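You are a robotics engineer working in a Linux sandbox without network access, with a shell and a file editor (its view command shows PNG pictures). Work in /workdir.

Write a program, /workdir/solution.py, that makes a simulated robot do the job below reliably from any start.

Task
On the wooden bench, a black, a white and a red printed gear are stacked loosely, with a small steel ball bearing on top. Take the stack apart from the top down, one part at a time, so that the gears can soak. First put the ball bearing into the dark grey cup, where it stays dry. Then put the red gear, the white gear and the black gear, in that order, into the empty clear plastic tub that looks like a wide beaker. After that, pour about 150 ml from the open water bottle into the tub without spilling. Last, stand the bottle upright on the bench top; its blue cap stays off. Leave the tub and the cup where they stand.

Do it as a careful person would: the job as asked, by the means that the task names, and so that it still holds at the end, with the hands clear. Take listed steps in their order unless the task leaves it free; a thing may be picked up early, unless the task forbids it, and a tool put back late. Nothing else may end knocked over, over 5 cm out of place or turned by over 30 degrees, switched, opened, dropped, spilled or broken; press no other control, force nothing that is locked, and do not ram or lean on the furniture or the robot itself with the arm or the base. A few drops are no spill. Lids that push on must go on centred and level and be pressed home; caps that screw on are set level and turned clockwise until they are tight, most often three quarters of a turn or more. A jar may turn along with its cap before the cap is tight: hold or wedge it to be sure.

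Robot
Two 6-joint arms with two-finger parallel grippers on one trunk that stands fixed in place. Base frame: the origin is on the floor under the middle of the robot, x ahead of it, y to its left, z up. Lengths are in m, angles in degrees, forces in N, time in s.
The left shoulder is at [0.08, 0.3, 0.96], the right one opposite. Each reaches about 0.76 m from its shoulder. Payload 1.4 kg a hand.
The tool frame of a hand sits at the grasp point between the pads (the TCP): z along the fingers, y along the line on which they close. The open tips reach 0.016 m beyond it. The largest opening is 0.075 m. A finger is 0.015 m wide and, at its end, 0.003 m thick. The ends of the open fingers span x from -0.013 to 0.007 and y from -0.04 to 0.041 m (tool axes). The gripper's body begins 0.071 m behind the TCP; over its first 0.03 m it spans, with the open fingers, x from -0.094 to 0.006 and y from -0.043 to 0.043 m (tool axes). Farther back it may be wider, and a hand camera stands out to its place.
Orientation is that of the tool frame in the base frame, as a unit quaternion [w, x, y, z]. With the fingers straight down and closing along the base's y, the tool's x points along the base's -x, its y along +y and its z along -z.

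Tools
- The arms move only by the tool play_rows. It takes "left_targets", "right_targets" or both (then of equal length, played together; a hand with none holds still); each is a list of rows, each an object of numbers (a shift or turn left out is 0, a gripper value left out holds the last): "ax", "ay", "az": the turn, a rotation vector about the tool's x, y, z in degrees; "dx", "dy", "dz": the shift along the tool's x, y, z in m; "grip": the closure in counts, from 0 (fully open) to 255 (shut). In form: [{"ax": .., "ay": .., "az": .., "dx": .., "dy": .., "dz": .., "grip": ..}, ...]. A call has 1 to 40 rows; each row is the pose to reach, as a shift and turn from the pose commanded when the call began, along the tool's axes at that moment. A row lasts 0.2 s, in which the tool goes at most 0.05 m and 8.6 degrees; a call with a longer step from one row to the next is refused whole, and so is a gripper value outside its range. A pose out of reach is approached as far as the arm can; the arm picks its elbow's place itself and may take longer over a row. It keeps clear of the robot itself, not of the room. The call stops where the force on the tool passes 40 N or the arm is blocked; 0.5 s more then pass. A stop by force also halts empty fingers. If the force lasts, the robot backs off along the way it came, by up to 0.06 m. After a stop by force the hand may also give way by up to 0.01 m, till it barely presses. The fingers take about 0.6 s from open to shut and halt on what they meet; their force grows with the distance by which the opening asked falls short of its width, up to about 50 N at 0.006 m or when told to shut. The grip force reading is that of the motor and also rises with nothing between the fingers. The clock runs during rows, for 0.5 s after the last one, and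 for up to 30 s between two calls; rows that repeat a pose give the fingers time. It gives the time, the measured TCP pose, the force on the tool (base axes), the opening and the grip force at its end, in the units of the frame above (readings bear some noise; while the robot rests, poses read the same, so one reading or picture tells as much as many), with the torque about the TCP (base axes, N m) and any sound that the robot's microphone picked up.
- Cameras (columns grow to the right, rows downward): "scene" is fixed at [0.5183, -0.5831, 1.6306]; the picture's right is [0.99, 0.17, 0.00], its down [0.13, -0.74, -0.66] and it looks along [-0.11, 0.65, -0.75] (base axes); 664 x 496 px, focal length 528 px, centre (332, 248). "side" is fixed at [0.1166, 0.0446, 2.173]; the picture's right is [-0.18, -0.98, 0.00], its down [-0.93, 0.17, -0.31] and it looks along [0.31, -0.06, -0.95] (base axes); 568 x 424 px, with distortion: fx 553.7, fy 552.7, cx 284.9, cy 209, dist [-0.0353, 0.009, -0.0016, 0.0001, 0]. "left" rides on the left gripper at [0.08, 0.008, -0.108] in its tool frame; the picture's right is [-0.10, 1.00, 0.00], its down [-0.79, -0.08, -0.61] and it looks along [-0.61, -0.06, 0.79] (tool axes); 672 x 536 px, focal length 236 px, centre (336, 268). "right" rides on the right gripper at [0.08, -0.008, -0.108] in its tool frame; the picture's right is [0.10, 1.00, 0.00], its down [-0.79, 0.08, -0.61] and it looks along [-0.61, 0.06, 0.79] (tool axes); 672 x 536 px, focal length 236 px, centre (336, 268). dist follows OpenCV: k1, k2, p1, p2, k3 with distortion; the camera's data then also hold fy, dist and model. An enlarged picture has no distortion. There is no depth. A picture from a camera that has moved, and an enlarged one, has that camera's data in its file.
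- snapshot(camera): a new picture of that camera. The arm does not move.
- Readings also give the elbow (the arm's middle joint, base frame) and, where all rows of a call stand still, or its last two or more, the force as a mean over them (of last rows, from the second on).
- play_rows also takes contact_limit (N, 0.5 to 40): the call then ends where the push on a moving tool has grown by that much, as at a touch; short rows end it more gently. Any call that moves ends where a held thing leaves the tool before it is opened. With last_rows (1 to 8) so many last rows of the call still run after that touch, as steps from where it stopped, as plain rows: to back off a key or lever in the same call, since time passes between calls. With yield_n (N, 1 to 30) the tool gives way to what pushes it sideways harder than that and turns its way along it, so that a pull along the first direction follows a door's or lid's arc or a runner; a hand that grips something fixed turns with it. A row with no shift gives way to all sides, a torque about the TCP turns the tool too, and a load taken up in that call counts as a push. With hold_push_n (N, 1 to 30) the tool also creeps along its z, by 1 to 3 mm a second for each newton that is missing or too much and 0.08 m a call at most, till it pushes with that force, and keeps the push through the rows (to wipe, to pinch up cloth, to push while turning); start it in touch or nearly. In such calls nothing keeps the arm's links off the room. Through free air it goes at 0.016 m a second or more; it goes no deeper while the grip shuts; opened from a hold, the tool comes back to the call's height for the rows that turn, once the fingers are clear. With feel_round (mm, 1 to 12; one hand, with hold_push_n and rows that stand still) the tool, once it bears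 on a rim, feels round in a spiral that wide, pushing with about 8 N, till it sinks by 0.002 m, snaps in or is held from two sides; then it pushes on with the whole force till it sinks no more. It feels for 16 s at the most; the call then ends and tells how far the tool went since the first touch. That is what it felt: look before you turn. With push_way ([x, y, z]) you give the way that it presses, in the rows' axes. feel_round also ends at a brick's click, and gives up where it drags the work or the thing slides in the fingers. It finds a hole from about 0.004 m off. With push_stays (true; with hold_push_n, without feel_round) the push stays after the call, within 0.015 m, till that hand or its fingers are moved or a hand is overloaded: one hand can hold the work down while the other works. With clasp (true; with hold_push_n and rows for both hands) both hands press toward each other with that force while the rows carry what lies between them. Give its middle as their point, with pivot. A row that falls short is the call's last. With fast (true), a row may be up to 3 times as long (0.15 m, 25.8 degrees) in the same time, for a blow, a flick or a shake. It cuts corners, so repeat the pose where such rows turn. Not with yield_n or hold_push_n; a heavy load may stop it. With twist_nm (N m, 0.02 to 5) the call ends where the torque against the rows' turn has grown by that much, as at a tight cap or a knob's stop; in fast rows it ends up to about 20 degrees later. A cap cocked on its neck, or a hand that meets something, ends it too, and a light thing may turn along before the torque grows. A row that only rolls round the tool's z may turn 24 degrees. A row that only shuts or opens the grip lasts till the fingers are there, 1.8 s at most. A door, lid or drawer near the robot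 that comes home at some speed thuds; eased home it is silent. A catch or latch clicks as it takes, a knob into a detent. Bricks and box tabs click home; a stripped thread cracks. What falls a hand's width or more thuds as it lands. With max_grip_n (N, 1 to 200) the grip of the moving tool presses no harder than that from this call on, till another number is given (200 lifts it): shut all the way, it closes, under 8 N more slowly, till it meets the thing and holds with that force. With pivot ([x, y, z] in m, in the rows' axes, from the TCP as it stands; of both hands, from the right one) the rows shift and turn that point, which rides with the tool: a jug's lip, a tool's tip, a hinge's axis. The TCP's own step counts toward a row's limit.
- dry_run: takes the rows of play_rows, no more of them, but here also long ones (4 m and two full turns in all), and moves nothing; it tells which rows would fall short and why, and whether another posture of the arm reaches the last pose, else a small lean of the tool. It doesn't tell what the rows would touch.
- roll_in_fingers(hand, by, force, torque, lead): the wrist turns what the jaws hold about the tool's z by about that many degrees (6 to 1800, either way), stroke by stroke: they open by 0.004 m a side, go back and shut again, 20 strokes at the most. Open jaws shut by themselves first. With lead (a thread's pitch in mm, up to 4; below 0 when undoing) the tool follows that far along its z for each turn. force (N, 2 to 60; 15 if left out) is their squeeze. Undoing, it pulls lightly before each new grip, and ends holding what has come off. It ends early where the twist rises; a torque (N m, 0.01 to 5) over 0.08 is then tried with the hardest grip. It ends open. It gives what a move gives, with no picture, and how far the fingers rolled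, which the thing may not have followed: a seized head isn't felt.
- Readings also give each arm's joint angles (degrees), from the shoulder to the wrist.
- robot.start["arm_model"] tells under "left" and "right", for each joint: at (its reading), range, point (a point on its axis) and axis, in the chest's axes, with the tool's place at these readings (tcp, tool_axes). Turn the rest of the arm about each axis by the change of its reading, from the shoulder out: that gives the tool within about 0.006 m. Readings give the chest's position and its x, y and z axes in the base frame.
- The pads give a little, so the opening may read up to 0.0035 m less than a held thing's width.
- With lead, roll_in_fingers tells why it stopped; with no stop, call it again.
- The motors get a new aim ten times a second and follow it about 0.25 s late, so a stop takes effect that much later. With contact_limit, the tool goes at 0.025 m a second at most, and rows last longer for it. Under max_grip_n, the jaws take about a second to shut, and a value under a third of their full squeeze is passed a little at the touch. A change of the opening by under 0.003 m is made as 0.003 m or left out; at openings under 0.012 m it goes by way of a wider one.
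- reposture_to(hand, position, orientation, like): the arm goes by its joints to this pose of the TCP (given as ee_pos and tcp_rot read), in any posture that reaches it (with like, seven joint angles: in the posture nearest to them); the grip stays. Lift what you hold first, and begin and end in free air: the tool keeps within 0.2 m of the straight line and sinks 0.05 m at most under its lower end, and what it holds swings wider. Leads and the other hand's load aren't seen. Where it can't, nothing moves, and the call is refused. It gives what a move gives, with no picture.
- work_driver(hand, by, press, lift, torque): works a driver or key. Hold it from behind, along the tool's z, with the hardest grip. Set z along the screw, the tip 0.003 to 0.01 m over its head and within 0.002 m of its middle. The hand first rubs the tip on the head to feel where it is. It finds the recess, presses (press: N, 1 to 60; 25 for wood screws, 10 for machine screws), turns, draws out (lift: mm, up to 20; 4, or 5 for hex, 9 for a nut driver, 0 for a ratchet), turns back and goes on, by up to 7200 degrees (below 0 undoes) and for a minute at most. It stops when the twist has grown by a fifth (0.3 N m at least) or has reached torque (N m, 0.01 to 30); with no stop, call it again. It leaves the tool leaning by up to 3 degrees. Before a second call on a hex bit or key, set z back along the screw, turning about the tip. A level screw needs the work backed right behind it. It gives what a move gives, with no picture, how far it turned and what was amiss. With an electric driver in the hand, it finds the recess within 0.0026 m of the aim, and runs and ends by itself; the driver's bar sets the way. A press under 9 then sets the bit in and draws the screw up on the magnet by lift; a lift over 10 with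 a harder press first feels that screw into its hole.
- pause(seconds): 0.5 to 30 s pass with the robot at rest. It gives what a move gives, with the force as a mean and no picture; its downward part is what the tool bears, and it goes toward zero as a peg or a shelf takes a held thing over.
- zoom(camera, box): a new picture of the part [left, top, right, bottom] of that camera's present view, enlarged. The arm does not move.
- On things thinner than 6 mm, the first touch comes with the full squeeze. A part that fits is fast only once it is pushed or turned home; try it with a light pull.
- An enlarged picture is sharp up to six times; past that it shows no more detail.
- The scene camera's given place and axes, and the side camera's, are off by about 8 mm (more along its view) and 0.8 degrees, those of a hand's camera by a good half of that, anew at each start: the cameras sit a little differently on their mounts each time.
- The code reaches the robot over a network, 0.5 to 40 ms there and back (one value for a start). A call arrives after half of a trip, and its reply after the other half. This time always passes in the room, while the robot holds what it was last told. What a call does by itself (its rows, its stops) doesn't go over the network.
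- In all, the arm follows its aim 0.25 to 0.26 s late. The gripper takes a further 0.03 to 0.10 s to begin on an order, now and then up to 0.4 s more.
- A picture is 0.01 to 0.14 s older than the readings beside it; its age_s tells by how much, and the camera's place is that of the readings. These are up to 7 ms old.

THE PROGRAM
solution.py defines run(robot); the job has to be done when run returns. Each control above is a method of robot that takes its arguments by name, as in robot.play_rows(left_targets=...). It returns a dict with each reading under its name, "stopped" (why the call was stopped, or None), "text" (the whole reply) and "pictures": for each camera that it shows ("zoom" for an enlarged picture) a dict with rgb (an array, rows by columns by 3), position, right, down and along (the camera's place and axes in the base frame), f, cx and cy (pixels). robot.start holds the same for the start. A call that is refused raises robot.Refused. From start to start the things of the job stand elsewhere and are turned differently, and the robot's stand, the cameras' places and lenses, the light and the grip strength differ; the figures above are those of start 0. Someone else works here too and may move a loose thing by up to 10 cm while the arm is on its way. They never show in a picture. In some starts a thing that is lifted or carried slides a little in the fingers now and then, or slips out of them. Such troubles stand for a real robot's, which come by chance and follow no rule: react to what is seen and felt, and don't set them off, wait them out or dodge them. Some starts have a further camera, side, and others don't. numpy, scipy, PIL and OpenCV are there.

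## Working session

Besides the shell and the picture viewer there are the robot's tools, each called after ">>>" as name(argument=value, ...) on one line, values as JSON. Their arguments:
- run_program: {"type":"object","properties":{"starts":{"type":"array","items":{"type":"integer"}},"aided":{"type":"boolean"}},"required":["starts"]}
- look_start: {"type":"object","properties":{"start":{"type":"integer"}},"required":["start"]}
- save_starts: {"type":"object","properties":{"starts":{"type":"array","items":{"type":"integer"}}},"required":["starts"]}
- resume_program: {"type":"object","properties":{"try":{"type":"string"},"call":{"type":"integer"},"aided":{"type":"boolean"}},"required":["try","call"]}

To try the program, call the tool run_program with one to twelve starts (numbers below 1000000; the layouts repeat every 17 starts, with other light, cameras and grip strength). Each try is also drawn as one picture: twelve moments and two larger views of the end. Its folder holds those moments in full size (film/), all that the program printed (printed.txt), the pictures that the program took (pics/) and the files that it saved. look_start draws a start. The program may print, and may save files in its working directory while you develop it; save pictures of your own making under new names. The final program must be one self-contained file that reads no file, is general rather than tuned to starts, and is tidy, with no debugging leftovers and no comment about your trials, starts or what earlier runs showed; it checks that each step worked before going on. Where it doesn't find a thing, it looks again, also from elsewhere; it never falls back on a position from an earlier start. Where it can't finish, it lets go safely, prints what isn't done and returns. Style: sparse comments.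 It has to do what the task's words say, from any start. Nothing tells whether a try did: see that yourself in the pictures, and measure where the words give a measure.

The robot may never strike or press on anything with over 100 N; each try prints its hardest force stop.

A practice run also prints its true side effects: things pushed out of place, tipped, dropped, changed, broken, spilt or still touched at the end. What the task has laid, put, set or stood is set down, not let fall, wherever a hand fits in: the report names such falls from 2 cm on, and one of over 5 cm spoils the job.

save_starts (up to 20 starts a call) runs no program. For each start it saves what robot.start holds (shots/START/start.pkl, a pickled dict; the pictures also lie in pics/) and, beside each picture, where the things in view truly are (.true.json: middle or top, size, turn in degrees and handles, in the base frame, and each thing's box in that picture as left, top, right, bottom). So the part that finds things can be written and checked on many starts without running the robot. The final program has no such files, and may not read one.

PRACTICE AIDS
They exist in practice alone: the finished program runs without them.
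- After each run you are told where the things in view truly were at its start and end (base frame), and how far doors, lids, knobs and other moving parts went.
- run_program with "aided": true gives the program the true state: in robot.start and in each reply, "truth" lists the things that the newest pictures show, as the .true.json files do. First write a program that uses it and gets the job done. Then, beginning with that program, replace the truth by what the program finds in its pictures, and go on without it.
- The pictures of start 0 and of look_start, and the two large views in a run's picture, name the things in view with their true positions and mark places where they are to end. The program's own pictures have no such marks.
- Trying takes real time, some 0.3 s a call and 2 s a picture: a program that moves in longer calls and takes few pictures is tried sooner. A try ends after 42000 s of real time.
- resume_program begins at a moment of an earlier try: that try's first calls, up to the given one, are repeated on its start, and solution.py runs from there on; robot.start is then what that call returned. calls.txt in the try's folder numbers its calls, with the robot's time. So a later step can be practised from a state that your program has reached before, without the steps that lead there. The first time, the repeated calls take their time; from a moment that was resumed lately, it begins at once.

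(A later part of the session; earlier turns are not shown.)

```bash
cd /workdir/dev; cat k.py v0.py
```

```text
"""Take the gear stack apart, put the gears to soak and pour 150 ml of water on them."""
from collections import namedtuple

import cv2
import numpy as np
from scipy import ndimage
from scipy.optimize import least_squares
from scipy.spatial.transform import Rotation

BENCH = 0.85
UP = np.array([0.0, 0.0, 1.0])
OPEN = 0.075


# ---------------------------------------------------------------- geometry

def turn(axis, degrees):
    """Rotation matrices about the x, y or z axis."""
    a = np.radians(np.asarray(degrees, float))
    i, j = (axis + 1) % 3, (axis + 2) % 3
    m = np.zeros(a.shape + (3, 3))
    m[..., axis, axis] = 1
    m[..., i, i] = m[..., j, j] = np.cos(a)
    m[..., j, i], m[..., i, j] = np.sin(a), -np.sin(a)
    return m


def rotation(vector):
    return Rotation.from_rotvec(vector, degrees=True).as_matrix()


def rotvec(matrix):
    return Rotation.from_matrix(matrix).as_rotvec(degrees=True)


def facing(heading, tilt):
    """Tool axes with a level closing line and the fingers leaning forward from straight down."""
    return turn(2, heading) @ turn(1, 180 - np.asarray(tilt, float))


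def norm(v):
    return np.linalg.norm(v, axis=-1)


def unit(v):
    return v / np.maximum(norm(v), 1e-12)[..., None]


def bearing_of(v):
    return np.degrees(np.arctan2(v[..., 1], v[..., 0]))


def choices(*ranges):
    return [a.ravel() for a in np.meshgrid(*ranges, indexing="ij")]


def place(p, R, points):
    """Tool-frame points in the base frame, for one pose or many."""
    return p[..., None, :] + points @ np.swapaxes(R, -1, -2)


# ---------------------------------------------------------------- the arm's body

UPPER, FORE, FORE_BEND, WRIST = 0.264, 0.2522, 13.76, 0.074
WRIST_TO_TCP = np.array([0.044, 0.0, 0.1663])
LOW = np.array([-140.0, -84, 30, -85, -84, -114])
HIGH = np.array([140.0, 114, 170, 85, 84, 114])
TIP = np.array([0.0, 0.0, 0.016])

FINGER_EDGE = np.array(
    [(6, z) for z in (16, 8, 0, *range(-6, -40, -3), -45, -55, -66)] + list(np.linspace((-6, 16), (-51, -36), 18))
    + [(-62, -43), (-78, -49), (-95, -52), (-95, -68), (-20, -30), (-20, -55), (-50, -60)]) / 1000
PALM = np.array(
    [(x, y, -76, 14) for x in (-84, -58, -30, -4) for y in (-34, 0, 34)]
    + [(-44, 0, z, 32) for z in (-105, -130, -155, -180)] + [(-83, 0, -97, 20)]
    + [(x, 0, -116, 12) for x in (0, 17, 34, 51, 68)] + [(87, 0, -116, 26)]) / 1000


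def finger_points(opening):
    x, z = FINGER_EDGE.T
    thick = np.interp(z, [-0.055, -0.014, 0.016], [0.025, 0.0075, 0.003])
    return np.concatenate([np.c_[x, s * (opening / 2 + t), z] for s in (-1, 1) for t in (0 * thick, thick)])


def shoulder(side):
    return np.array([0.06, 0.3 if side == "left" else -0.3, 0.96])


def joints_for(side, p, R):
    """Joint angles for tool poses, and how far (degrees) they stay inside their ranges."""
    w = p - R @ WRIST_TO_TCP - shoulder(side)
    a1 = bearing_of(w)
    m = turn(2, -a1) @ R
    a5 = -np.degrees(np.arcsin(np.clip(m[..., 1, 2], -1, 1)))
    a6 = np.degrees(np.arctan2(m[..., 1, 0], m[..., 1, 1]))
    pitch = (np.degrees(np.arctan2(m[..., 0, 2], m[..., 2, 2])) + 60) % 360 - 60
    x = norm(w[..., :2]) - 0.02 - WRIST * np.sin(np.radians(pitch))
    z = w[..., 2] - WRIST * np.cos(np.radians(pitch))
    c = (x * x + z * z - UPPER ** 2 - FORE ** 2) / (2 * UPPER * FORE)
    bend = np.arccos(np.clip(c, -1, 1))
    a2 = np.degrees(np.arctan2(x, z) - np.arctan2(FORE * np.sin(bend), UPPER + FORE * np.cos(bend)))
    a3 = np.degrees(bend) + FORE_BEND
    q = np.stack([a1, a2, a3, pitch - a2 - a3, a5, a6], -1)
    return q, np.minimum(q - LOW, HIGH - q).min(-1)


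def chain(side, q):
    """Elbow, wrist joint, wrist centre, wrist axes and the tool's pose at these joint angles."""
    yaw = turn(2, q[..., 0])
    elbow = shoulder(side) + 0.02 * yaw[..., 0] + UPPER * (yaw @ turn(1, q[..., 1]))[..., 2]
    joint = elbow + FORE * (yaw @ turn(1, q[..., 1] + q[..., 2] - FORE_BEND))[..., 2]
    axes = yaw @ turn(1, q[..., 1:4].sum(-1))
    centre = joint + WRIST * axes[..., 2]
    R = axes @ turn(0, q[..., 4]) @ turn(2, q[..., 5])
    return elbow, joint, centre, axes, centre + R @ WRIST_TO_TCP, R


def tool_pose(side, q):
    return chain(side, q)[4:]


def arm_balls(side, q):
    """Centres and radii of balls that cover the arm up to the fingers' roots."""
    elbow, joint, centre, axes, p, R = chain(side, q)
    links = [elbow + t * (joint - elbow) for t in (0.0, 0.3, 0.55, 0.8, 1.0)]
    links += [centre - d * axes[..., 0] for d in (0.055, 0.08)] + [(joint + centre) / 2 - 0.03 * axes[..., 0]]
    radii = np.r_[0.05, 0.045, 0.045, 0.045, 0.048, 0.038, 0.038, 0.04, PALM[:, 3]]
    return np.concatenate([np.stack(links, -2), place(p, R, PALM[:, :3])], -2), radii


def gap_to_posts(points, radii, posts):
    """Least distance from balls to upright cylinders (x, y, radius, top)."""
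    gap = np.full(points.shape[:-2], 1.0)
    for x, y, r, top in posts:
        out = np.hypot(points[..., 0] - x, points[..., 1] - y) - r
        over = points[..., 2] - top
        d = np.where((out > 0) & (over > 0), np.hypot(out, over), np.maximum(out, over))
        gap = np.minimum(gap, (d - radii).min(-1))
    return gap


def gap_to_balls(points, radii, others, other_radii):
    squares = (points ** 2).sum(-1)[..., None] + (others ** 2).sum(-1) - 2 * points @ others.T
    return (np.sqrt(np.maximum(squares, 0)) - radii[:, None] - other_radii).min((-2, -1))


def line(q0, q1, step=2.0):
    n = int(np.ceil(np.abs(q1 - q0).max() / step)) + 1
    return np.linspace(q0, q1, max(n, 2))


def route(side, q0, q1, gap, need=0.02):
    """A short joint path with room around it; gap(q) gives the room at many postures."""
    rng = np.random.default_rng(0)
    ends = gap(np.array([q0, q1]))

    def cost(a, b):
        q = line(a, b, 2.5)
        p = tool_pose(side, q)[0]
        floor = np.full(len(q), need)
        for end, room in zip((q0, q1), ends):
            floor = np.minimum(floor, room - 0.002 + 0.15 * norm(p - tool_pose(side, end)[0]))
        room = gap(q)
        if (room < floor).any():
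            return np.inf
        length = norm(np.diff(p, axis=0)) + norm(np.diff(q, axis=0)) * 0.001
        return (length * (1 + (0.05 / np.maximum(room[1:], 0.008)) ** 2)).sum() + 0.03

    best, path = cost(q0, q1), [q0, q1]
    if gap(line(q0, q1)).min() > 0.05:
        return path
    for spread in (12.0, 25.0, 40.0):
        mix = np.clip(rng.uniform(-0.3, 1.3, (400, 1)), 0, 1)
        vias = q0 + mix * (q1 - q0) + rng.normal(size=(400, 6)) * spread * [0.7, 1, 1, 1, 0.5, 0.5]
        vias = np.clip(vias, LOW, HIGH)
        vias = vias[gap(vias) > need + 0.01][:70]
        there = np.array([cost(q0, v) for v in vias])
        back = np.array([cost(v, q1) for v in vias])
        for i in np.argsort(there)[:7]:
            for j in np.argsort(back)[:7]:
                if there[i] + back[j] < best:
                    total = there[i] + cost(vias[i], vias[j]) + back[j]
                    if total < best:
                        best, path = total, [q0, vias[i], vias[j], q1]
        for v, total in zip(vias, there + back):
            if total < best:
                best, path = total, [q0, v, q1]
        if np.isfinite(best):
            return path
    return None

# ---------------------------------------------------------------- pictures

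def smooth(image, sigma):
    return cv2.GaussianBlur(image.astype(np.float32), (0, 0), sigma)


class View:
    """A picture with its camera."""

    def __init__(self, picture):
        self.rgb = picture["rgb"]
        self.eye = np.array(picture["position"], float)
        self.axes = np.array([picture["right"], picture["down"], picture["along"]], float)
        self.f, self.centre = picture["f"], np.array([picture["cx"], picture["cy"]])
        self.size = np.array(self.rgb.shape[1::-1])
        self.layers = {}

    def pixel(self, points):
        d = (points - self.eye) @ self.axes.T
        return self.centre + self.f * d[..., :2] / np.maximum(d[..., 2:], 1e-3)

    def ray(self, pixels):
        d = (pixels - self.centre) / self.f
        return unit(d @ self.axes[:2] + self.axes[2])

    def layer(self, name, blur):
        """A blurred log-colour channel. The layer haze is warm where wood shows, bare or through clear plastic."""
        key = name, round(max(blur, 0.7), 1)
        if not self.layers:
            r, g, b = np.moveaxis(np.log(smooth(self.rgb, 0.6) + 8), 2, 0)
            self.layers = {"warm": r - b, "red": r - g, "light": g, "pale": b, "dark": -r}
        if key not in self.layers and name == "haze":
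            wood = self.wood()
            image = smooth(self.layers["warm"] * wood, key[1]) / np.maximum(smooth(wood, key[1]), 1e-3)
            self.layers[key] = np.where(wood, image, np.float32("nan"))
        elif key not in self.layers:
            self.layers[key] = smooth(self.layers[name], key[1])
        return self.layers[key]

    def wood(self):
        if "wood" not in self.layers:
            warm = self.layer("warm", 1.2)
            brown = np.abs(self.layer("red", 1.2) - 0.39 * warm) < 0.09
            usual = np.percentile(np.r_[warm[brown & (warm > 0.38)], 0.6], 65)
            mask = brown & (warm > 0.47 * usual) & (warm < 1.35 * usual)
            self.layers["wood"] = ndimage.binary_erosion(mask, iterations=2, border_value=1)
        return self.layers["wood"]

    def sample(self, image, points):
        uv = (self.pixel(points) - 0.5).astype(np.float32)
        flat = uv.reshape(-1, uv.shape[-2], 2)
        return cv2.remap(image, flat, None, cv2.INTER_LINEAR, borderMode=cv2.BORDER_CONSTANT,
                         borderValue=np.nan).reshape(uv.shape[:-1])


def ring(radius, z, start=0, end=360, n=48):
    """Points and tangents of an arc; angle 0 faces the camera."""
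    a = np.radians(start + (end - start) * (np.arange(n) + 0.5) / n)
    return np.c_[radius * np.cos(a), radius * np.sin(a), z + 0 * a], np.c_[-np.sin(a), np.cos(a), 0 * a]


def flanks(eye, low, high, n=12):
    """The two outlines of a cone between (radius, z) low and high, and the angle at which they lie."""
    slope = (high[0] - low[0]) / (high[1] - low[1])
    a = np.arccos(np.clip((low[0] + slope * (eye[2] - low[1])) / eye[0], -1, 1))
    r, z = np.linspace(low, high, 2 * n + 1)[1::2].T
    points = np.concatenate([np.c_[r * np.cos(a), s * r * np.sin(a), z] for s in (1, -1)])
    tangents = np.concatenate([np.tile([slope * np.cos(a), s * slope * np.sin(a), 1], (n, 1)) for s in (1, -1)])
    return (points, tangents), np.degrees(a)


def edge(eye, curve, layer, step, across=None, rough=0.0):
    """A curve across which a layer rises by about step, outwards or along the direction across."""
    points, tangents = curve
    n = unit(np.cross(tangents, points - eye))
    out = points * [1, 1, 0] if across is None else across
    return points, n * np.sign((n * out).sum(-1))[:, None], layer, step, rough


class Shape:
    """Edges of a round thing that stands on its origin; build(eye) lists them for a camera in its x-z plane."""

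    def __init__(self, build, middle, grain, size):
        self.build, self.middle, self.grain, self.size = build, middle, grain, size

    def rate(self, view, middles, axes, width):
        """How well the edges lie on the picture's, for many poses; about 0.4 for a good fit."""
        to_eye = ((view.eye - middles)[:, None] @ axes)[:, 0]
        R = axes @ turn(2, bearing_of(to_eye))
        feet = middles - self.middle * axes[..., 2]
        eye = np.array([norm(to_eye[:, :2]).mean(), 0, to_eye[:, 2].mean() + self.middle])
        scale = view.f / norm(to_eye).mean()
        width = max(width, 1.0 / scale)
        total, count = 0, 0
        for points, n, layer, step, rough in self.build(eye):
            span = max(width, rough)
            image = view.layer(layer, 0.6 * span * scale)
            rise = (view.sample(image, place(feet, R, points + span * n))
                    - view.sample(image, place(feet, R, points - span * n))) / step
            total, count = total + np.nan_to_num(rise / (1 + np.abs(rise))).sum(-1), count + len(points)
        return total / count


def climb(score, start, spread, widths, n=128, rounds=5):
    """Cross-entropy search from coarse to fine; score(x, width) rates many rows at once."""
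    rng = np.random.default_rng(0)
    mean, cov = np.array(start, float), np.diag(np.square(spread, dtype=float))
    for width in widths:
        for _ in range(rounds):
            x = rng.multivariate_normal(mean, cov, n, method="eigh")
            x[0] = mean
            best = x[np.argsort(-score(x, width))[:n // 8]]
            d = best - mean
            mean, cov = best.mean(0), 0.6 * d.T @ d / len(d) + 0.4 * cov
        cov = 1.5 * cov
    return mean, float(score(mean[None], widths[-1])[0])


def peaks(points, scores, apart, count):
    chosen = []
    for i in np.argsort(-scores):
        if all(norm(points[i] - points[j]) > apart for j in chosen):
            chosen.append(i)
            if len(chosen) == count:
                break
    return chosen


def locate(view, shape, foot, axes=np.eye(3), reach=0.02, depth=0.01, lean=3.0, tries=3):
    """Fits a shape near a guess. Gives its foot, its axes and the fit's score."""
    middle = foot + shape.middle * axes[:, 2]
    ray = unit(middle - view.eye)
    across = unit(np.cross(ray, view.axes[1]))
    frame = np.array([across, np.cross(ray, across), ray])
    distance = norm(middle - view.eye)

    def poses(x):
        middles = view.eye + (1 + x[:, 2:3] / distance) * (x[:, :2] @ frame[:2] + distance * ray)
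        return middles, axes @ turn(0, x[:, 3]) @ turn(1, x[:, 4])

    def score(x, width):
        doubt = (x[:, 2] / depth) ** 2 + (x[:, 3] ** 2 + x[:, 4] ** 2) / lean ** 2
        return shape.rate(view, *poses(x), width) - 0.001 * doubt

    grain = max(shape.grain, distance / view.f)
    ticks = np.arange(-int(reach / grain), int(reach / grain) + 1) * grain
    deep = min(grain * distance / shape.size, depth)
    grid = np.stack(np.meshgrid(ticks, ticks, [0, -deep, deep] if deep < depth else [0], 0, 0), -1).reshape(-1, 5)
    widths = grain / np.array([1, 2, 4, 8])
    spread = [grain / 2, grain / 2, deep, lean * 0.7, lean * 0.7]
    fits = [climb(score, grid[i], spread, widths[:2], 64, 4)
            for i in peaks(grid[:, :2], score(grid, grain), 2.5 * grain, tries)]
    x, best = climb(score, max(fits, key=lambda fit: fit[1])[0], np.array(spread) / 2, widths[1:])
    middles, leaned = poses(x[None])
    return middles[0] - shape.middle * leaned[0, :, 2], leaned[0], best


def on_level(view, shape, guess, reach, depth, lean):
    """Fits a shape that stands as high as the guess. Gives the fit's score and the foot."""
    foot, axes, fit = locate(view, shape, guess, reach=reach, depth=depth, lean=lean)
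    ray = foot + shape.middle * axes[:, 2] - view.eye
    return fit, view.eye + ray * (guess[2] + shape.middle - view.eye[2]) / ray[2] - shape.middle * UP


def search(view, shape, z, count=3):
    """The likeliest feet of a shape that stands at this height anywhere on the front of the bench."""
    feet, scores = [], []
    for x, y in zip(*choices((0.36, 0.57), np.arange(-0.48, 0.4, 0.16))):
        grain = max(shape.grain, 1.2 * norm(view.eye - [x + 0.1, y + 0.08, z]) / view.f)
        tile = np.c_[(*choices(np.arange(x, x + 0.21, grain), np.arange(y, y + 0.16, grain), [z]),)]
        uv = view.pixel(tile + shape.middle * UP)
        tile = tile[((uv > 0) & (uv < view.size)).all(-1)]
        if len(tile):
            feet.append(tile)
            scores.append(shape.rate(view, tile + shape.middle * UP, np.eye(3)[None], 0.7 * grain))
    if not feet:
        return []
    feet, scores = np.concatenate(feet), np.concatenate(scores)
    return [feet[i] for i in peaks(feet, scores, shape.size / 2, count)]
```

```bash
cd /workdir/dev; cat s.py a.py pl.py
```

```text
# ---------------------------------------------------------------- the things

def bearing_edges(eye):
    return [edge(eye, ring(0.0088, 0.007), "light", 1), edge(eye, ring(0.0064, 0.007, n=32), "dark", 1),
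            edge(eye, ring(0.011, 0.007, 90, 270, 24), "warm", 0.5)]


def cup_edges(eye):
    sides, a = flanks(eye, (0.0315, 0), (0.035, 0.075))
    return [edge(eye, sides, "warm", 0.4), edge(eye, ring(0.035, 0.075, a, 360 - a, 36), "warm", 0.4),
            edge(eye, ring(0.0315, 0, -a, a, 24), "warm", 0.4), edge(eye, ring(0.0328, 0.075, -80, 80, 32), "light", 0.5)]


def tub_edges(eye):
    sides, a = flanks(eye, (0.0415, 0.003), (0.049, 0.075))
    return [edge(eye, ring(0.049, 0.075, n=96), "haze", 0.05), edge(eye, sides, "haze", 0.05),
            edge(eye, ring(0.0384, 0.003, n=48), "haze", 0.04)]


def bottle_edges(eye):
    sides, a = flanks(eye, (0.033, 0.038), (0.033, 0.1135), 20)
    lower, band, upper = (ring(0.033, z, 8 - a, a - 8, 24) for z in (0.038, 0.102, 0.1135))
    return [edge(eye, sides, "warm", 0.3), edge(eye, lower, "light", 0.3, UP), edge(eye, band, "warm", -0.7, UP),
            edge(eye, upper, "warm", 0.7, UP), edge(eye, ring(0.0163, 0.1705), "warm", 0.7)]


def collar_edges(eye):
    return [edge(eye, ring(0.0163, 0, -135, 135), "warm", 0.7), edge(eye, ring(0.0135, 0.003, -120, 120, 32), "warm", -0.7)]


def neck_edges(eye):
    band, upper = (ring(0.033, z, -65, 65, 20) for z in (-0.0685, -0.057))
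    return [edge(eye, ring(0.016, 0, -110, 110), "warm", 0.7), edge(eye, band, "warm", -0.7, UP), edge(eye, upper, "warm", 0.7, UP)]


def gear(radius, height, layer, step):
    def edges(eye):
        sides, a = flanks(eye, (radius - 0.0003, 0.001), (radius - 0.0003, height - 0.001))
        return [edge(eye, sides, layer, step, rough=0.0005),
                edge(eye, ring(radius - 0.002, height, a, 360 - a, 28), layer, step, rough=0.0012),
                edge(eye, ring(radius - 0.002, 0, -a, a, 28), layer, step, rough=0.0012)]
    return Shape(edges, height / 2, 0.0025, radius)


SHAPES = {"bearing": Shape(bearing_edges, 0.007, 0.0012, 0.01), "cup": Shape(cup_edges, 0.05, 0.003, 0.04),
          "tub": Shape(tub_edges, 0.05, 0.003, 0.05), "bottle": Shape(bottle_edges, 0.1, 0.004, 0.06),
          "neck": Shape(neck_edges, 0, 0.0015, 0.017), "collar": Shape(collar_edges, 0, 0.0015, 0.017),
          "red": gear(0.022, 0.017, "red", -0.7), "white": gear(0.026, 0.017, "pale", -0.5),
          "black": gear(0.03, 0.011, "dark", -0.7)}
SURE_FIT = {"cup": 0.27, "tub": 0.16, "bottle": 0.23, "red": 0.22, "white": 0.28, "black": 0.28, "bearing": 0.26}


# ---------------------------------------------------------------- the arm

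SLACK = np.array([0.15, 0.6, 0.3, 0.26, 0.22, 0.2])
WIGGLE = np.outer([1.6, -1.6, 1.6, -1.6, 1.2, -1.2, 0.7, -0.7, 0, 0], [0.25, 0.9, -0.55, 0.45, 0.35, 0.3])


class Trouble(Exception):
    """A step can't go on as planned."""


class Slipped(Trouble):
    """The held thing has left the fingers."""


class Lost(Trouble):
    """A thing isn't seen where it was."""


class Moved(Trouble):
    """A thing is seen some way from where it was."""


def zoom_on(robot, camera, view, point, radius):
    """An enlarged picture of the ball of this radius round a point."""
    half = np.clip(view.f * radius / norm(point - view.eye) / view.size[1], 1 / 12, 0.5) * view.size
    middle = np.clip(view.pixel(point), half, view.size - half)
    box = np.clip(np.round([middle - half, middle + half]), 0, view.size).astype(int)
    return View(robot.zoom(camera=camera, box=box.ravel().tolist())["pictures"]["zoom"])


class Scene:
    """The fixed camera."""

    def __init__(self, robot):
        self.robot, self.camera, self.offset = robot, View(robot.start["pictures"]["scene"]), np.zeros(3)

    def look(self, point, radius):
        return zoom_on(self.robot, "scene", self.camera, point, radius)


def sweep(p0, R0, p1, R1, n=24):
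    t = np.linspace(0, 1, n)[:, None]
    return p0 + t * (p1 - p0), R0 @ rotation(t * rotvec(R0.T @ R1))


class Arm:
    """One arm. Its poses are the readings, turned by the lean that its camera last found."""

    def __init__(self, robot, side):
        self.robot, self.side, self.reply = robot, side, robot.start
        self.aim = p, R = self.read()
        self.slack, self.lean, self.shift, self.offset = np.zeros(6), np.eye(3), np.zeros(3), np.zeros(3)
        self.sag, self.goal, self.home, self.way_out = np.zeros(6), np.zeros(6), None, None
        self.load = np.zeros((0, 4))
        self.camera = View(robot.start["pictures"][side])
        self.eye, self.eye_axes = (self.camera.eye - p) @ R, self.camera.axes @ R

    def read(self):
        w, x, y, z = self.reply[self.side + "_tcp_rot"]
        return np.array(self.reply[self.side + "_ee_pos"], float), Rotation.from_quat([x, y, z, w]).as_matrix()

    def pose(self):
        p, R = self.read()
        return p, self.lean @ R

    def joints(self, p, R):
        return joints_for(self.side, p, self.lean.T @ R)

    def posture(self):
        return joints_for(self.side, *self.read())[0]

    def width(self):
        return self.reply[self.side + "_gripper_width"]

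    def balls(self, q):
        """Balls that cover the arm and what it carries."""
        balls, radii = arm_balls(self.side, q)
        return np.concatenate([balls, place(*tool_pose(self.side, q), self.load[:, :3])], -2), np.r_[radii, self.load[:, 3]]

    def play(self, rows, **options):
        try:
            self.reply = self.robot.play_rows(**{self.side + "_targets": rows}, **options)
        except self.robot.Refused as refusal:
            return str(refusal)
        return self.reply["stopped"] or ("out of reach" in self.reply["text"] and "out of reach")

    def follow(self, qs, pace=1.0, gain=1.0, fine=False, **options):
        """Runs along a joint path, leading each joint by its sag, which is learnt with this gain, and by its slack.

        A fine move ends with a fading wiggle that frees the joints from their friction.
        """
        here = self.posture()
        sag = np.clip(joints_for(self.side, *self.aim)[0] - here - SLACK * self.slack, -7, 7)
        self.sag, self.goal = self.sag + gain * (sag - self.sag), self.goal + gain * (here - self.goal)
        qs = np.r_[[self.goal], qs]
        p, R = tool_pose(self.side, qs)
        steps = np.maximum(norm(np.diff(p, axis=0)) / 0.03, norm(rotvec(np.swapaxes(R[:-1], 1, 2) @ R[1:])) / 6)
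        way = np.r_[0, np.cumsum(steps + 1e-9)]
        t = np.linspace(0, 1, int(np.ceil(1.3 * way[-1] / pace)) + 1)[1:]
        aims = []
        for q in np.array([np.interp(way[-1] * (0.4 * t + 0.6 * t * t * (3 - 2 * t)), way, q) for q in qs.T]).T:
            self.slack, self.goal = np.clip(self.slack + (q - self.goal) / 0.15, -1, 1), q
            aims.append(tool_pose(self.side, q + self.sag + SLACK * self.slack))
        if fine:
            self.slack, aims = np.zeros(6), aims[:-1] + list(zip(*tool_pose(self.side, self.goal + self.sag + WIGGLE)))
        for k in range(0, len(aims), 40):
            p0, R0 = self.aim
            rows = [dict(zip(("dx", "dy", "dz", "ax", "ay", "az"), np.r_[(p - p0) @ R0, rotvec(R0.T @ R)].tolist()))
                    for p, R in aims[k:k + 40]]
            self.aim = aims[k + len(rows) - 1]
            stopped = self.play(rows, **options)
            if stopped:
                self.aim = self.read()
                raise (Slipped if "held thing" in stopped else Trouble)(f"the {self.side} arm was stopped: {stopped}")

    def slide(self, p, R=None, pace=1.0, **options):
        """Moves in a straight line."""
        p0, R0 = self.pose()
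        self.follow(self.joints(*sweep(p0, R0, p, R0 if R is None else R))[0], pace, **options)

    def settle(self, p, R, within=0.001, pace=0.5, tries=3):
        """Goes for a pose till it is read near enough, a little less strictly each time. Gives the miss."""
        for k in range(tries + 1):
            p0, R0 = self.pose()
            miss = max(norm(p - p0), norm(rotvec(R0.T @ R)) / 800)
            if k == tries or miss < within + 0.00025 * k:
                return miss
            self.slide(p, R, pace, gain=1.0 if self.slack.any() else 0.6, fine=True)

    def grip(self, opening, **options):
        self.play([{"grip": int(round(255 * (1 - np.clip(opening / OPEN, 0, 1))))}], **options)
        return self.width()

    def mounted(self, view, p, R):
        view.eye, view.axes = p + R @ (self.eye - self.shift), self.eye_axes @ R.T
        return view

    def look(self, point, radius):
        view = zoom_on(self.robot, self.side, self.mounted(self.camera, *self.pose()), point, radius)
        R = view.axes.T @ self.eye_axes
        return self.mounted(view, view.eye - R @ self.eye, self.lean @ R)

    def find_fingers(self):
        """Finds how the camera sits on its mount from the fingers' edges."""
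        p, R = self.pose()
        view = self.mounted(self.look(p + R @ [0, 0, 0.005], 0.05), np.zeros(3), np.eye(3))
        points, normals = [], []
        for s in (-1, 1):
            y = s * self.width() / 2
            for a, b, out, n in (((-0.008, y, 0.0134), (-0.0276, y, -0.012), (0, -s, 0), 16),
                                 ((0.0065, y + s * 0.0027, 0.015), (0.0065, y + s * 0.0076, -0.012), (0, s, 0), 16),
                                 ((0.0065, y + s * 0.0005, 0.016), (0.0065, y + s * 0.002, 0.016), (1, 0, 1), 5)):
                normal = unit(np.cross(np.subtract(b, a), a - view.eye))
                points += list(np.linspace(a, b, n))
                normals += n * [normal * np.sign(normal @ out)]
        points, normals = np.array(points), np.array(normals)

        def score(x, width):
            at, blur = x[:, None] + points, 4 * width * view.f
            rise = sum(view.sample(image, at + width * normals) - view.sample(image, at - width * normals)
                       for image in (view.layer("light", blur), view.layer("warm", blur))) / 0.8
            return np.nan_to_num(rise / (1 + np.abs(rise))).mean(-1)

        grid = np.stack(np.meshgrid(*3 * [np.arange(-7, 8) * 0.002]), -1).reshape(-1, 3) - self.shift
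        shift, fit = climb(score, grid[np.argmax(score(grid, 0.002))], 3 * [0.001], (0.001, 0.0005, 0.00025))
        if fit > 0.2:
            self.shift = self.shift + shift

    def measure(self, shape, guess, reach, depth=0.012, lean=2.0, trust=(0.6, 0.6), least=0.17):
        """Locates an upright thing and learns from its axis how the hand leans, in roll and in pitch."""
        view = self.look(guess + shape.middle * UP, 1.4 * shape.size + reach)
        foot, axes, fit = locate(view, shape, guess, reach=reach, depth=depth, lean=lean)
        middle = foot + shape.middle * axes[:, 2]
        if fit < least or norm(middle - shape.middle * UP - guess) > 1.5 * reach + depth:
            return None
        p, error = self.read()[0], np.degrees(np.cross(axes[:, 2], UP))
        pitch = (error @ view.axes[0]) * view.axes[0]
        fix = rotation(trust[0] * (error - pitch) + trust[1] * pitch)
        self.lean = fix @ self.lean
        return p + fix @ (middle - p) - shape.middle * UP


# ---------------------------------------------------------------- planning

SIZES = {"cup": [(0.036, 0.075)], "tub": [(0.05, 0.075)], "bottle": [(0.033, 0.145), (0.019, 0.188)],
         "black": [(0.03, 0.014)], "white": [(0.026, 0.02)], "red": [(0.022, 0.02)], "bearing": [(0.011, 0.007)]}
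BOTTLE_BALLS = np.array([(0, 0, 0.02, 0.036), (0, 0, 0.055, 0.034), (0, 0, 0.09, 0.034), (0, 0, 0.12, 0.034),
                         (0, 0, 0.15, 0.024), (0, 0, 0.176, 0.018)])
BOTTLE_OUTLINE = np.array([(0.033, z) for z in np.linspace(0, 0.125, 14)]
                          + list(np.linspace((0.0305, 0.134), (0.0135, 0.168), 8)) + [(0.017, 0.17), (0.0135, 0.188)])
PARTS = ("black", "white", "red", "bearing")
LEVEL = {"white": 0.014, "red": 0.034, "bearing": 0.054}
GRIP_HEIGHT = {"black": 0.001, "white": 0.0075, "red": 0.0075, "bearing": -0.0015}
GAPE = {"black": OPEN, "white": OPEN, "red": 0.068, "bearing": 0.034}
INSIDE = {"cup": (0.029, 0.0328), "tub": (0.0384, 0.0465)}
CORNER = np.array([0.006, 0.0, 0.016])
LIP, NECK = np.array([0.0135, 0.0, 0.188]), np.array([0.0, 0.0, 0.1705])


def over(foot, part, R, up):
    """Where the TCP is when the fingers' lowest corner is this far above its grip on a part."""
    return foot + (GRIP_HEIGHT[part] + up) * UP - R @ CORNER - 0.3 * up * R[..., 2] * [1, 1, 0]


def beside(foot, R, back):
    """Where the TCP is when it is this far short of its grip on the bottle."""
    return foot + (0.09 + 0.18 * back) * UP + (0.005 - back) * unit(R[..., 2] * [1, 1, 0])


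def deepest(vessel, points):
    """The lowest height of an origin at which its points (many sets of them) clear a vessel's wall."""
    low, high = INSIDE[vessel]
    out = norm(points[..., :2]) + (0.002 if vessel == "cup" else 0)
    lowest = np.where(out > high, 0.076, np.interp(out, [low, high], [0.0, 0.075]))
    return (lowest - points[..., 2]).max(-1)


def pour_path(tub, gap, way, spin, hold, tips):
    """Tool poses that tip the bottle, held at the pose hold in its own axes, towards the bearing way.

    The stream runs along the wall, near the bearing gap. The lip comes as low as the bottle and the hand clear the rim.
    """
    side = (gap - np.asarray(way) + 180) % 360 - 180
    lip = [0.026, 0.035, 0] * turn(2, side + np.clip(90 * np.sign(side) - side, -45, 45))[..., None, :, 0] - [0.004, 0, 0]
    tips, way, spin = np.asarray(tips, float), turn(2, way)[..., None, :, :], turn(2, spin)[..., None, :, :]
    R, hand = turn(1, tips), np.r_[finger_points(0.063), PALM[:12, :3] + [-0.01, 0, 0.01]]
    hand = place(np.zeros(3), R @ spin, place(*hold, hand))
    bottle = place(np.zeros(3), R, np.insert(BOTTLE_OUTLINE, 1, 0, axis=1))
    feet = lip - np.outer(np.interp(tips, [0, 20, 55, 75], [0.07, 0.04, 0.012, 0]), [1, 0, 0]) - R @ LIP
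    rim = 0.082 + np.interp(tips, [45, 74], [0.025, 0])[:, None]
    lift = np.interp(tips, [0, 40, 70], [0.11, 0.055, 0.034]) - (feet[..., None, :] + bottle)[..., 2].min(-1)
    for points in (feet[..., None, :] + bottle, feet[..., None, :] + hand):
        lift = np.maximum(lift, (rim - np.maximum(norm(points[..., :2]) - 0.053, 0) - points[..., 2]).max(-1))
    feet, R = tub + (way @ (feet + lift[..., None] * UP)[..., None])[..., 0], way @ R @ spin
    return feet + R @ hold[0], R @ hold[1]
```

```bash
cd /workdir/dev; cat j2.py po.py
```

```text
class Bench:
    """Knows where the things stand, as the scene camera sees them; each arm adds its own offset."""

    def __init__(self, robot):
        self.robot, self.scene = robot, Scene(robot)
        self.arms = [Arm(robot, "left"), Arm(robot, "right")]
        self.at, self.fits, self.done, self.pile = {}, {}, {}, {}
        self.stack = self.surprise = None
        self.poured, self.setbacks, self.rng = 0.0, 0, np.random.default_rng(0)

    def other(self, arm):
        return self.arms[arm is self.arms[0]]

    def best(self, scores):
        """The best of some choices; after setbacks, one of the next best."""
        return np.argmax(scores + 0.0015 * self.setbacks * self.rng.normal(size=len(scores)))

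    # -- free space

    def posts(self, arm, skip=()):
        """The bench, the low and the tall clutter at its back, and the job's things."""
        back = 0.6 if self.stack is None else self.stack[0] + 0.13
        posts = [(0.6, 0, 5, BENCH), (back + 5, 0, 5, BENCH + 0.045), (back + 5.13, 0, 5, BENCH + 0.35)]
        posts += [(x, y, r, z + h) for name, (x, y, z) in self.at.items() if name not in skip for r, h in SIZES[name]]
        return posts + np.insert(arm.offset, 2, 0)

    def room(self, arm, q, skip=(), opening=None, within=(), loaded=True):
        """Free space round the arm at many postures. The fingers may come close to the things within."""
        other, balls = self.other(arm), arm.balls(q) if loaded else arm_balls(arm.side, q)
        fingers = place(*tool_pose(arm.side, q), finger_points(opening or arm.width()))
        return np.min([gap_to_posts(*balls, self.posts(arm, skip)),
                       gap_to_balls(*balls, *other.balls(other.posture())) - 0.06,
                       gap_to_posts(fingers, 0, self.posts(arm, (*skip, *within))[1 if within else 0:])], 0)

    def rate_poses(self, arm, p, R, **options):
        """Scores choices of a row of poses by their free space and by the joints' reserve."""
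        q, margin = arm.joints(p, R)
        room, margin = self.room(arm, q, loaded=False, **options).min(-1), margin.min(-1)
        return np.minimum(room, 0.02) + 5 * np.minimum(room - 0.008, 0) + 0.001 * np.minimum(margin, 10) - (margin < 0)

    def travel(self, arm, p, R, pace=1.0):
        q = np.clip(arm.joints(p, R)[0], LOW - 3, HIGH + 3)
        path = route(arm.side, arm.posture(), q, lambda q: self.room(arm, q), 0.025)
        if not path or norm(tool_pose(arm.side, q)[0] - p) > 0.02:
            raise Trouble(f"no way for the {arm.side} arm")
        arm.follow(np.concatenate([line(a, b, 1.0) for a, b in zip(path, path[1:])]), pace)

    def draw_back(self, arm):
        """Frees the fingers and takes them out of a tight place."""
        if arm.way_out:
            (opening, p, R), arm.way_out = arm.way_out, None
            if 0.004 < arm.width() < opening - 0.003:
                arm.grip(opening)
            arm.slide(p, R, 0.5)

    def park(self, arm):
        self.draw_back(arm)
        s = 1 if arm.side == "left" else -1
        p, arm.lean = np.array([0.28, 0.4 * s, 1.0]), np.eye(3)
        if norm(arm.pose()[0] - p) > 0.03:
            self.travel(arm, p, facing(10 * s, 20))

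    def watch(self, arm, point, elevation, bearing, rate=None):
        """Brings a hand's camera to a free place from which it looks at a point, best along this bearing."""
        aside, lowered, flatter, distance = choices(np.arange(-70, 71, 10), [0, 6], [0, 4, 8, 12], [0.34, 0.38, 0.42, 0.46])
        R, point = facing(bearing + aside, 82 - elevation + flatter - lowered), point + arm.offset
        eye = point - distance[:, None] * (turn(2, bearing + aside) @ turn(1, elevation - flatter))[..., 0]
        p = eye - R @ arm.eye
        score = self.rate_poses(arm, p[:, None], R[:, None]) - 0.001 * (lowered + flatter) - 0.0003 * np.abs(aside)
        sight = np.linspace(eye, point, 12, axis=1)[:, :-2]
        score += np.minimum(gap_to_posts(sight, 0, self.posts(arm, ("tub",))[1:]), 0.05) - 0.03 * distance
        i = self.best(score + (rate(p, R) if rate else 0))
        self.travel(arm, p[i], R[i], 0.7 if arm.home else 1.0)

    # -- finding

    def spot(self, camera, name, guess, reach):
        """Fits a thing near a guess and on its level. Gives the fit's score and the foot."""
        shape, guess = SHAPES[name], guess + camera.offset
        view = camera.look(guess + shape.middle * UP, 1.3 * shape.size + reach)
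        lean = 1.0 if camera is self.scene else 3.0
        fit, foot = on_level(view, shape, guess, reach, 0.012 * lean, lean)
        return (fit if self.plausible(name, foot - camera.offset, view) else 0.0), foot - camera.offset

    def plausible(self, name, foot, view):
        """Rules out the clutter, and parts that are far from the stack or seen in or through a vessel."""
        if foot[0] > (0.77 if self.stack is None else self.stack[0] + 0.18):
            return False
        if name not in PARTS:
            return True
        if self.stack is not None and norm(foot - self.stack) > 0.33:
            return False
        for vessel in INSIDE:
            if norm(np.cross(self.at[vessel] + 0.055 * UP - view.eye, unit(foot - view.eye))) < 0.7 * SIZES[vessel][0][0]:
                return False
        return all(norm((foot - self.at[n])[:2]) > SIZES[n][0][0] for n in self.at if n not in PARTS)

    def hunt(self, camera, name):
        """The likeliest places of a thing in all that a camera sees."""
        middle = self.at.get(name, np.array([0.55, 0, BENCH])) * [1, 1, 0] + BENCH * UP + camera.offset
        if name == "bearing":
            views = (camera.look(middle + [x, y, 0], 0.11) for x, y in zip(*choices((0, -0.15, 0.15), (0, 0.17, -0.17))))
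        else:
            views = [camera.look(middle, 10)]
        z = middle[2] + (0 if name == "bearing" else LEVEL.get(name, 0))
        for view in views:
            feet = [foot - camera.offset for foot in search(view, SHAPES[name], z, 8)]
            yield from [foot for foot in feet if self.plausible(name, foot, view)][:1 if name == "bearing" else 3]

    def cameras(self, arms, point):
        """The scene camera, then the hands' cameras from where they are and from above the point."""
        yield self.scene
        for arm in arms:
            if arm.home:
                yield arm
            for elevation, aside in ((55, 0), (40, 35)):
                self.watch(arm, point, elevation, bearing_of(point - shoulder(arm.side)) + aside)
                yield arm
            if not arm.home:
                self.park(arm)

    def find(self, name, guesses=(), arms=None):
        """Finds a thing where it is expected, else anywhere in view, else from elsewhere."""
        guesses = [self.at[name], *guesses] if name in self.at else list(guesses)
        point = guesses[0] if guesses else np.array([0.53, 0.15 if name == "cup" else -0.12, BENCH])
        sure, best = SURE_FIT[name], (0.0, None)
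        good = max(sure, 0.7 * self.fits.get(name, 0.4))
        for camera in self.cameras(arms or self.arms[::1 if point[1] > 0 else -1], point):
            for places, reach in ((guesses, 0.02), (self.hunt(camera, name), 0.008)):
                for guess in places:
                    best = max(best, self.spot(camera, name, guess, reach), key=lambda found: found[0])
                    if best[0] > max(good, 0.3):
                        break
                if best[0] > good:
                    break
            if best[0] > sure:
                break
        if best[0] < 0.75 * sure:
            raise Trouble(f"the {name} can't be found")
        self.fits[name], self.at[name] = best

    def astray(self, part, vessel, arms):
        """Tells whether a part that should be in a vessel is plainly seen outside it, and notes where."""
        for camera in self.cameras(arms, self.at[vessel]):
            for guess in self.hunt(camera, part):
                fit, foot = self.spot(camera, part, guess, 0.008)
                if fit > 0.3:
                    self.at[part] = foot
                    return True
        return False

    def survey(self):
        """Finds all that is still needed or may be in the way."""
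        for name in ("cup", "tub", "bottle"):
            self.find(name)
        gears = [name for name in ("red", "white", "black") if name not in self.done]
        if gears:
            self.find(gears[0])
            top = self.at[gears[0]] * [1, 1, 0] + BENCH * UP
            self.stack = top if self.stack is None else self.stack
            for name in gears[1:]:
                beneath = top + LEVEL.get(name, 0) * UP
                if name not in self.at or norm(self.at[name] - beneath) < 0.005:
                    self.at[name] = beneath
                else:
                    self.at[name] = max((self.spot(self.scene, name, guess, 0.01) for guess in (self.at[name], beneath)),
                                        key=lambda found: found[0])[1]
            if "bearing" not in self.done:
                self.find("bearing", [self.at["red"] + 0.02 * UP])
        for arm in self.arms:
            self.park(arm)
        if self.surprise:
            (arm, name, foot), self.surprise = self.surprise, None
            if name in self.at and norm(foot - self.at[name]) < 0.06:
                arm.offset = foot - self.at[name]

    def sight(self, arm, name, reach, **options):
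        """Measures a thing with a hand's camera. A small surprise is the arm's offset, a large one a move."""
        foot = arm.measure(SHAPES[name], self.at[name] + arm.offset, reach, **options)
        if foot is None:
            raise Lost(f"the {arm.side} camera doesn't see the {name}")
        if norm(foot - self.at[name] - arm.offset) > (0.025 if arm.offset[:2].any() else 0.045):
            self.at[name], self.surprise = foot - arm.offset, (arm, name, foot)
            raise Moved(f"the {name} isn't where it was expected")
        arm.offset, self.surprise = foot - self.at[name], None
        return foot


# ---------------------------------------------------------------- pouring

WANTED, ENOUGH, ML_PER_DEGREE, LAST_TIP = 150, 130, 17, 106
LEVELS = np.arange(0.016, 0.0581, 0.0005)
Look = namedtuple("Look", "wall inside fit")


def volume(level):
    """The water (ml) that stands this high round the three gears."""
    return np.interp(level, [0.003, 0.023, 0.04, 0.06], [0, 76, 133, 240])


def water_line(now, before):
    """The height and the strength of the clearest line that is new on the tub's wall."""
    rise = np.minimum(now.wall, now.wall - before.wall)
    strength = (rise / (1 + np.abs(rise))).mean(1)
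    return LEVELS[3:-3][np.argmax(strength)], strength.max() - np.median(strength)


def changed(now, before):
    return np.mean(np.abs(now.inside - before.inside) > 0.25)


class Pour:
    """Tips the bottle over the tub while the other hand's camera watches."""

    def __init__(self, arm, watcher, tub, gap, way, spin, hold, poured):
        self.arm, self.watcher, self.tub, self.gap = arm, watcher, tub, gap
        self.way, self.spin, self.hold, self.poured = way, spin, hold, poured
        self.tip, self.seen = 0.0, None

    def poses(self, tips):
        return pour_path(self.tub, self.gap, self.way, self.spin, self.hold, tips)

    def rate_views(self, p, R):
        """Scores poses of the watching hand by their distance from the pouring arm and by their sight of the neck."""
        poses = self.poses([0, 30, 60, 90])
        balls, radii = self.arm.balls(self.arm.joints(*poses)[0])
        mine = arm_balls(self.watcher.side, self.watcher.joints(p, R)[0])
        room = gap_to_balls(*mine, balls.reshape(-1, 3), np.tile(radii, 4))
        tcp, tool = poses[0][2], poses[1][2]
        neck = tcp + tool @ self.hold[1].T @ (NECK - self.hold[0])
        sight = neck + np.linspace(0.02, 0.08, 4)[:, None] * unit(p + R @ self.watcher.eye - neck)[:, None]
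        clear = gap_to_balls(sight, np.zeros(4), place(tcp, tool, PALM[:, :3]), PALM[:, 3])
        return 3 * np.minimum(room, 0.085) + np.minimum(clear, 0.016)

    def tip_to(self, tip, pace, gain=1.0):
        p, R = self.poses(np.linspace(self.tip, tip, int(abs(tip - self.tip) / 2) + 2)[1:])
        self.tip = tip
        self.arm.follow(self.arm.joints(p, R)[0], pace, gain)

    def aim(self):
        """Tips the bottle part way and corrects its pose till its neck is seen where it belongs over the tub."""
        seen = False
        for tip, reach, trust in ((42, 0.05, 0.8), (53, 0.02, 0.6), (66, 0.012, 0.0)):
            self.tip_to(tip, 0.5)
            reach = reach if seen or not trust else 0.05
            p, tool = self.arm.pose()
            R = tool @ self.hold[1].T
            neck = self.seen + p + R @ (NECK - self.hold[0]) - self.tub
            view = self.watcher.look(neck - 0.02 * R[:, 2], 0.05 + reach)
            found, axes, fit = locate(view, SHAPES["neck" if trust else "collar"], neck, R, reach, 0.008, 1 + 5 * trust)
            if fit > 0.14:
                ray, sure = unit(found - view.eye), np.interp(fit, [0.15, 0.3], [0.2, 0.5])
                found = view.eye + ray * (sure * norm(found - view.eye) + (1 - sure) * norm(neck - view.eye))
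                R = rotation(trust * np.degrees(np.cross(R[:, 2], axes[:, 2]))) @ R
                self.hold = self.hold[0], R.T @ tool
                self.tub, seen = p + R @ (NECK - self.hold[0]) - (found - self.seen), True
        if not seen:
            raise Lost("the bottle's neck isn't seen over the tub")
        self.tip_to(72, 0.5)

    def look(self):
        """How the colour of the tub's far wall changes with height, the brightness of its inside, and its outline's fit."""
        view = self.watcher.look(self.seen + 0.045 * UP, 0.085)
        R = turn(2, bearing_of(view.eye - self.seen))
        wall = np.array([ring(np.interp(z, [0.003, 0.075], INSIDE["tub"]), z, 100, 260, 90)[0] for z in LEVELS])
        inside = np.array([ring(r, z, n=60)[0] for r, z in zip(*choices((0.01, 0.02, 0.03), (0.01, 0.025, 0.04, 0.05)))])
        warm, light, inside = (view.sample(view.layer(name, 1.2), place(self.seen, R, points))
                               for name, points in (("warm", wall), ("light", wall), ("light", inside)))
        fit = SHAPES["tub"].rate(view, self.seen[None] + SHAPES["tub"].middle * UP, np.eye(3)[None], 0.002)[0]
        return Look(np.nan_to_num((warm[6:] - warm[:-6]) * (light[6:] - light[:-6] < 0.55) / 0.15), inside, fit)

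    def stream(self, onset):
        """Tips on till enough has run out, going by the tip since the water's onset and by the rising water line."""
        looks = 2 * [self.look()]
        while self.poured < WANTED - 5 and self.tip < LAST_TIP:
            step, running = 0.6 if onset < LAST_TIP else 1.2, self.tip >= onset
            self.tip_to(self.tip + step, 1.0, 0.25)
            looks.append(self.look())
            if running:
                self.poured += ML_PER_DEGREE * step
                level, strength = water_line(looks[-1], looks[-3])
                error = volume(level + 0.004) - self.poured
                if abs(error) < np.interp(strength, [0.17, 0.3], [45, 150]):
                    self.poured += np.clip(4 * (strength - 0.07), 0, 0.6) * error
            elif onset == LAST_TIP and changed(looks[-1], looks[-2]) > 0.04:
                onset = self.tip

    def gauge(self, dry):
        """Reads how much is in the tub once the water has calmed."""
        lines = []
        for seconds in (2.5, 0.5, 0.6):
            self.arm.robot.pause(seconds=seconds)
            look = self.look()
            lines.append(water_line(look, dry))
        level, strength = np.median(lines, axis=0)
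        if strength > 0.15:
            return volume(level)
        return self.poured if changed(look, dry) > 0.12 else 0.0

    def fill(self):
        self.tip_to(74, 0.5, 0.25)
        dry, onset = self.look(), LAST_TIP
        if dry.fit < 0.08 and not self.poured:
            raise Lost("the tub isn't under the bottle")
        while True:
            self.stream(onset)
            top = self.tip
            self.tip_to(top - 10, 1.3, 0.25)
            self.poured = self.gauge(dry)
            if self.poured > ENOUGH:
                return
            if top >= LAST_TIP:
                raise Trouble(f"only {self.poured:.0f} ml have run out")
            self.tip_to(top - 3, 0.5, 0.25)
            onset = top - 1.3 if self.poured else LAST_TIP
```

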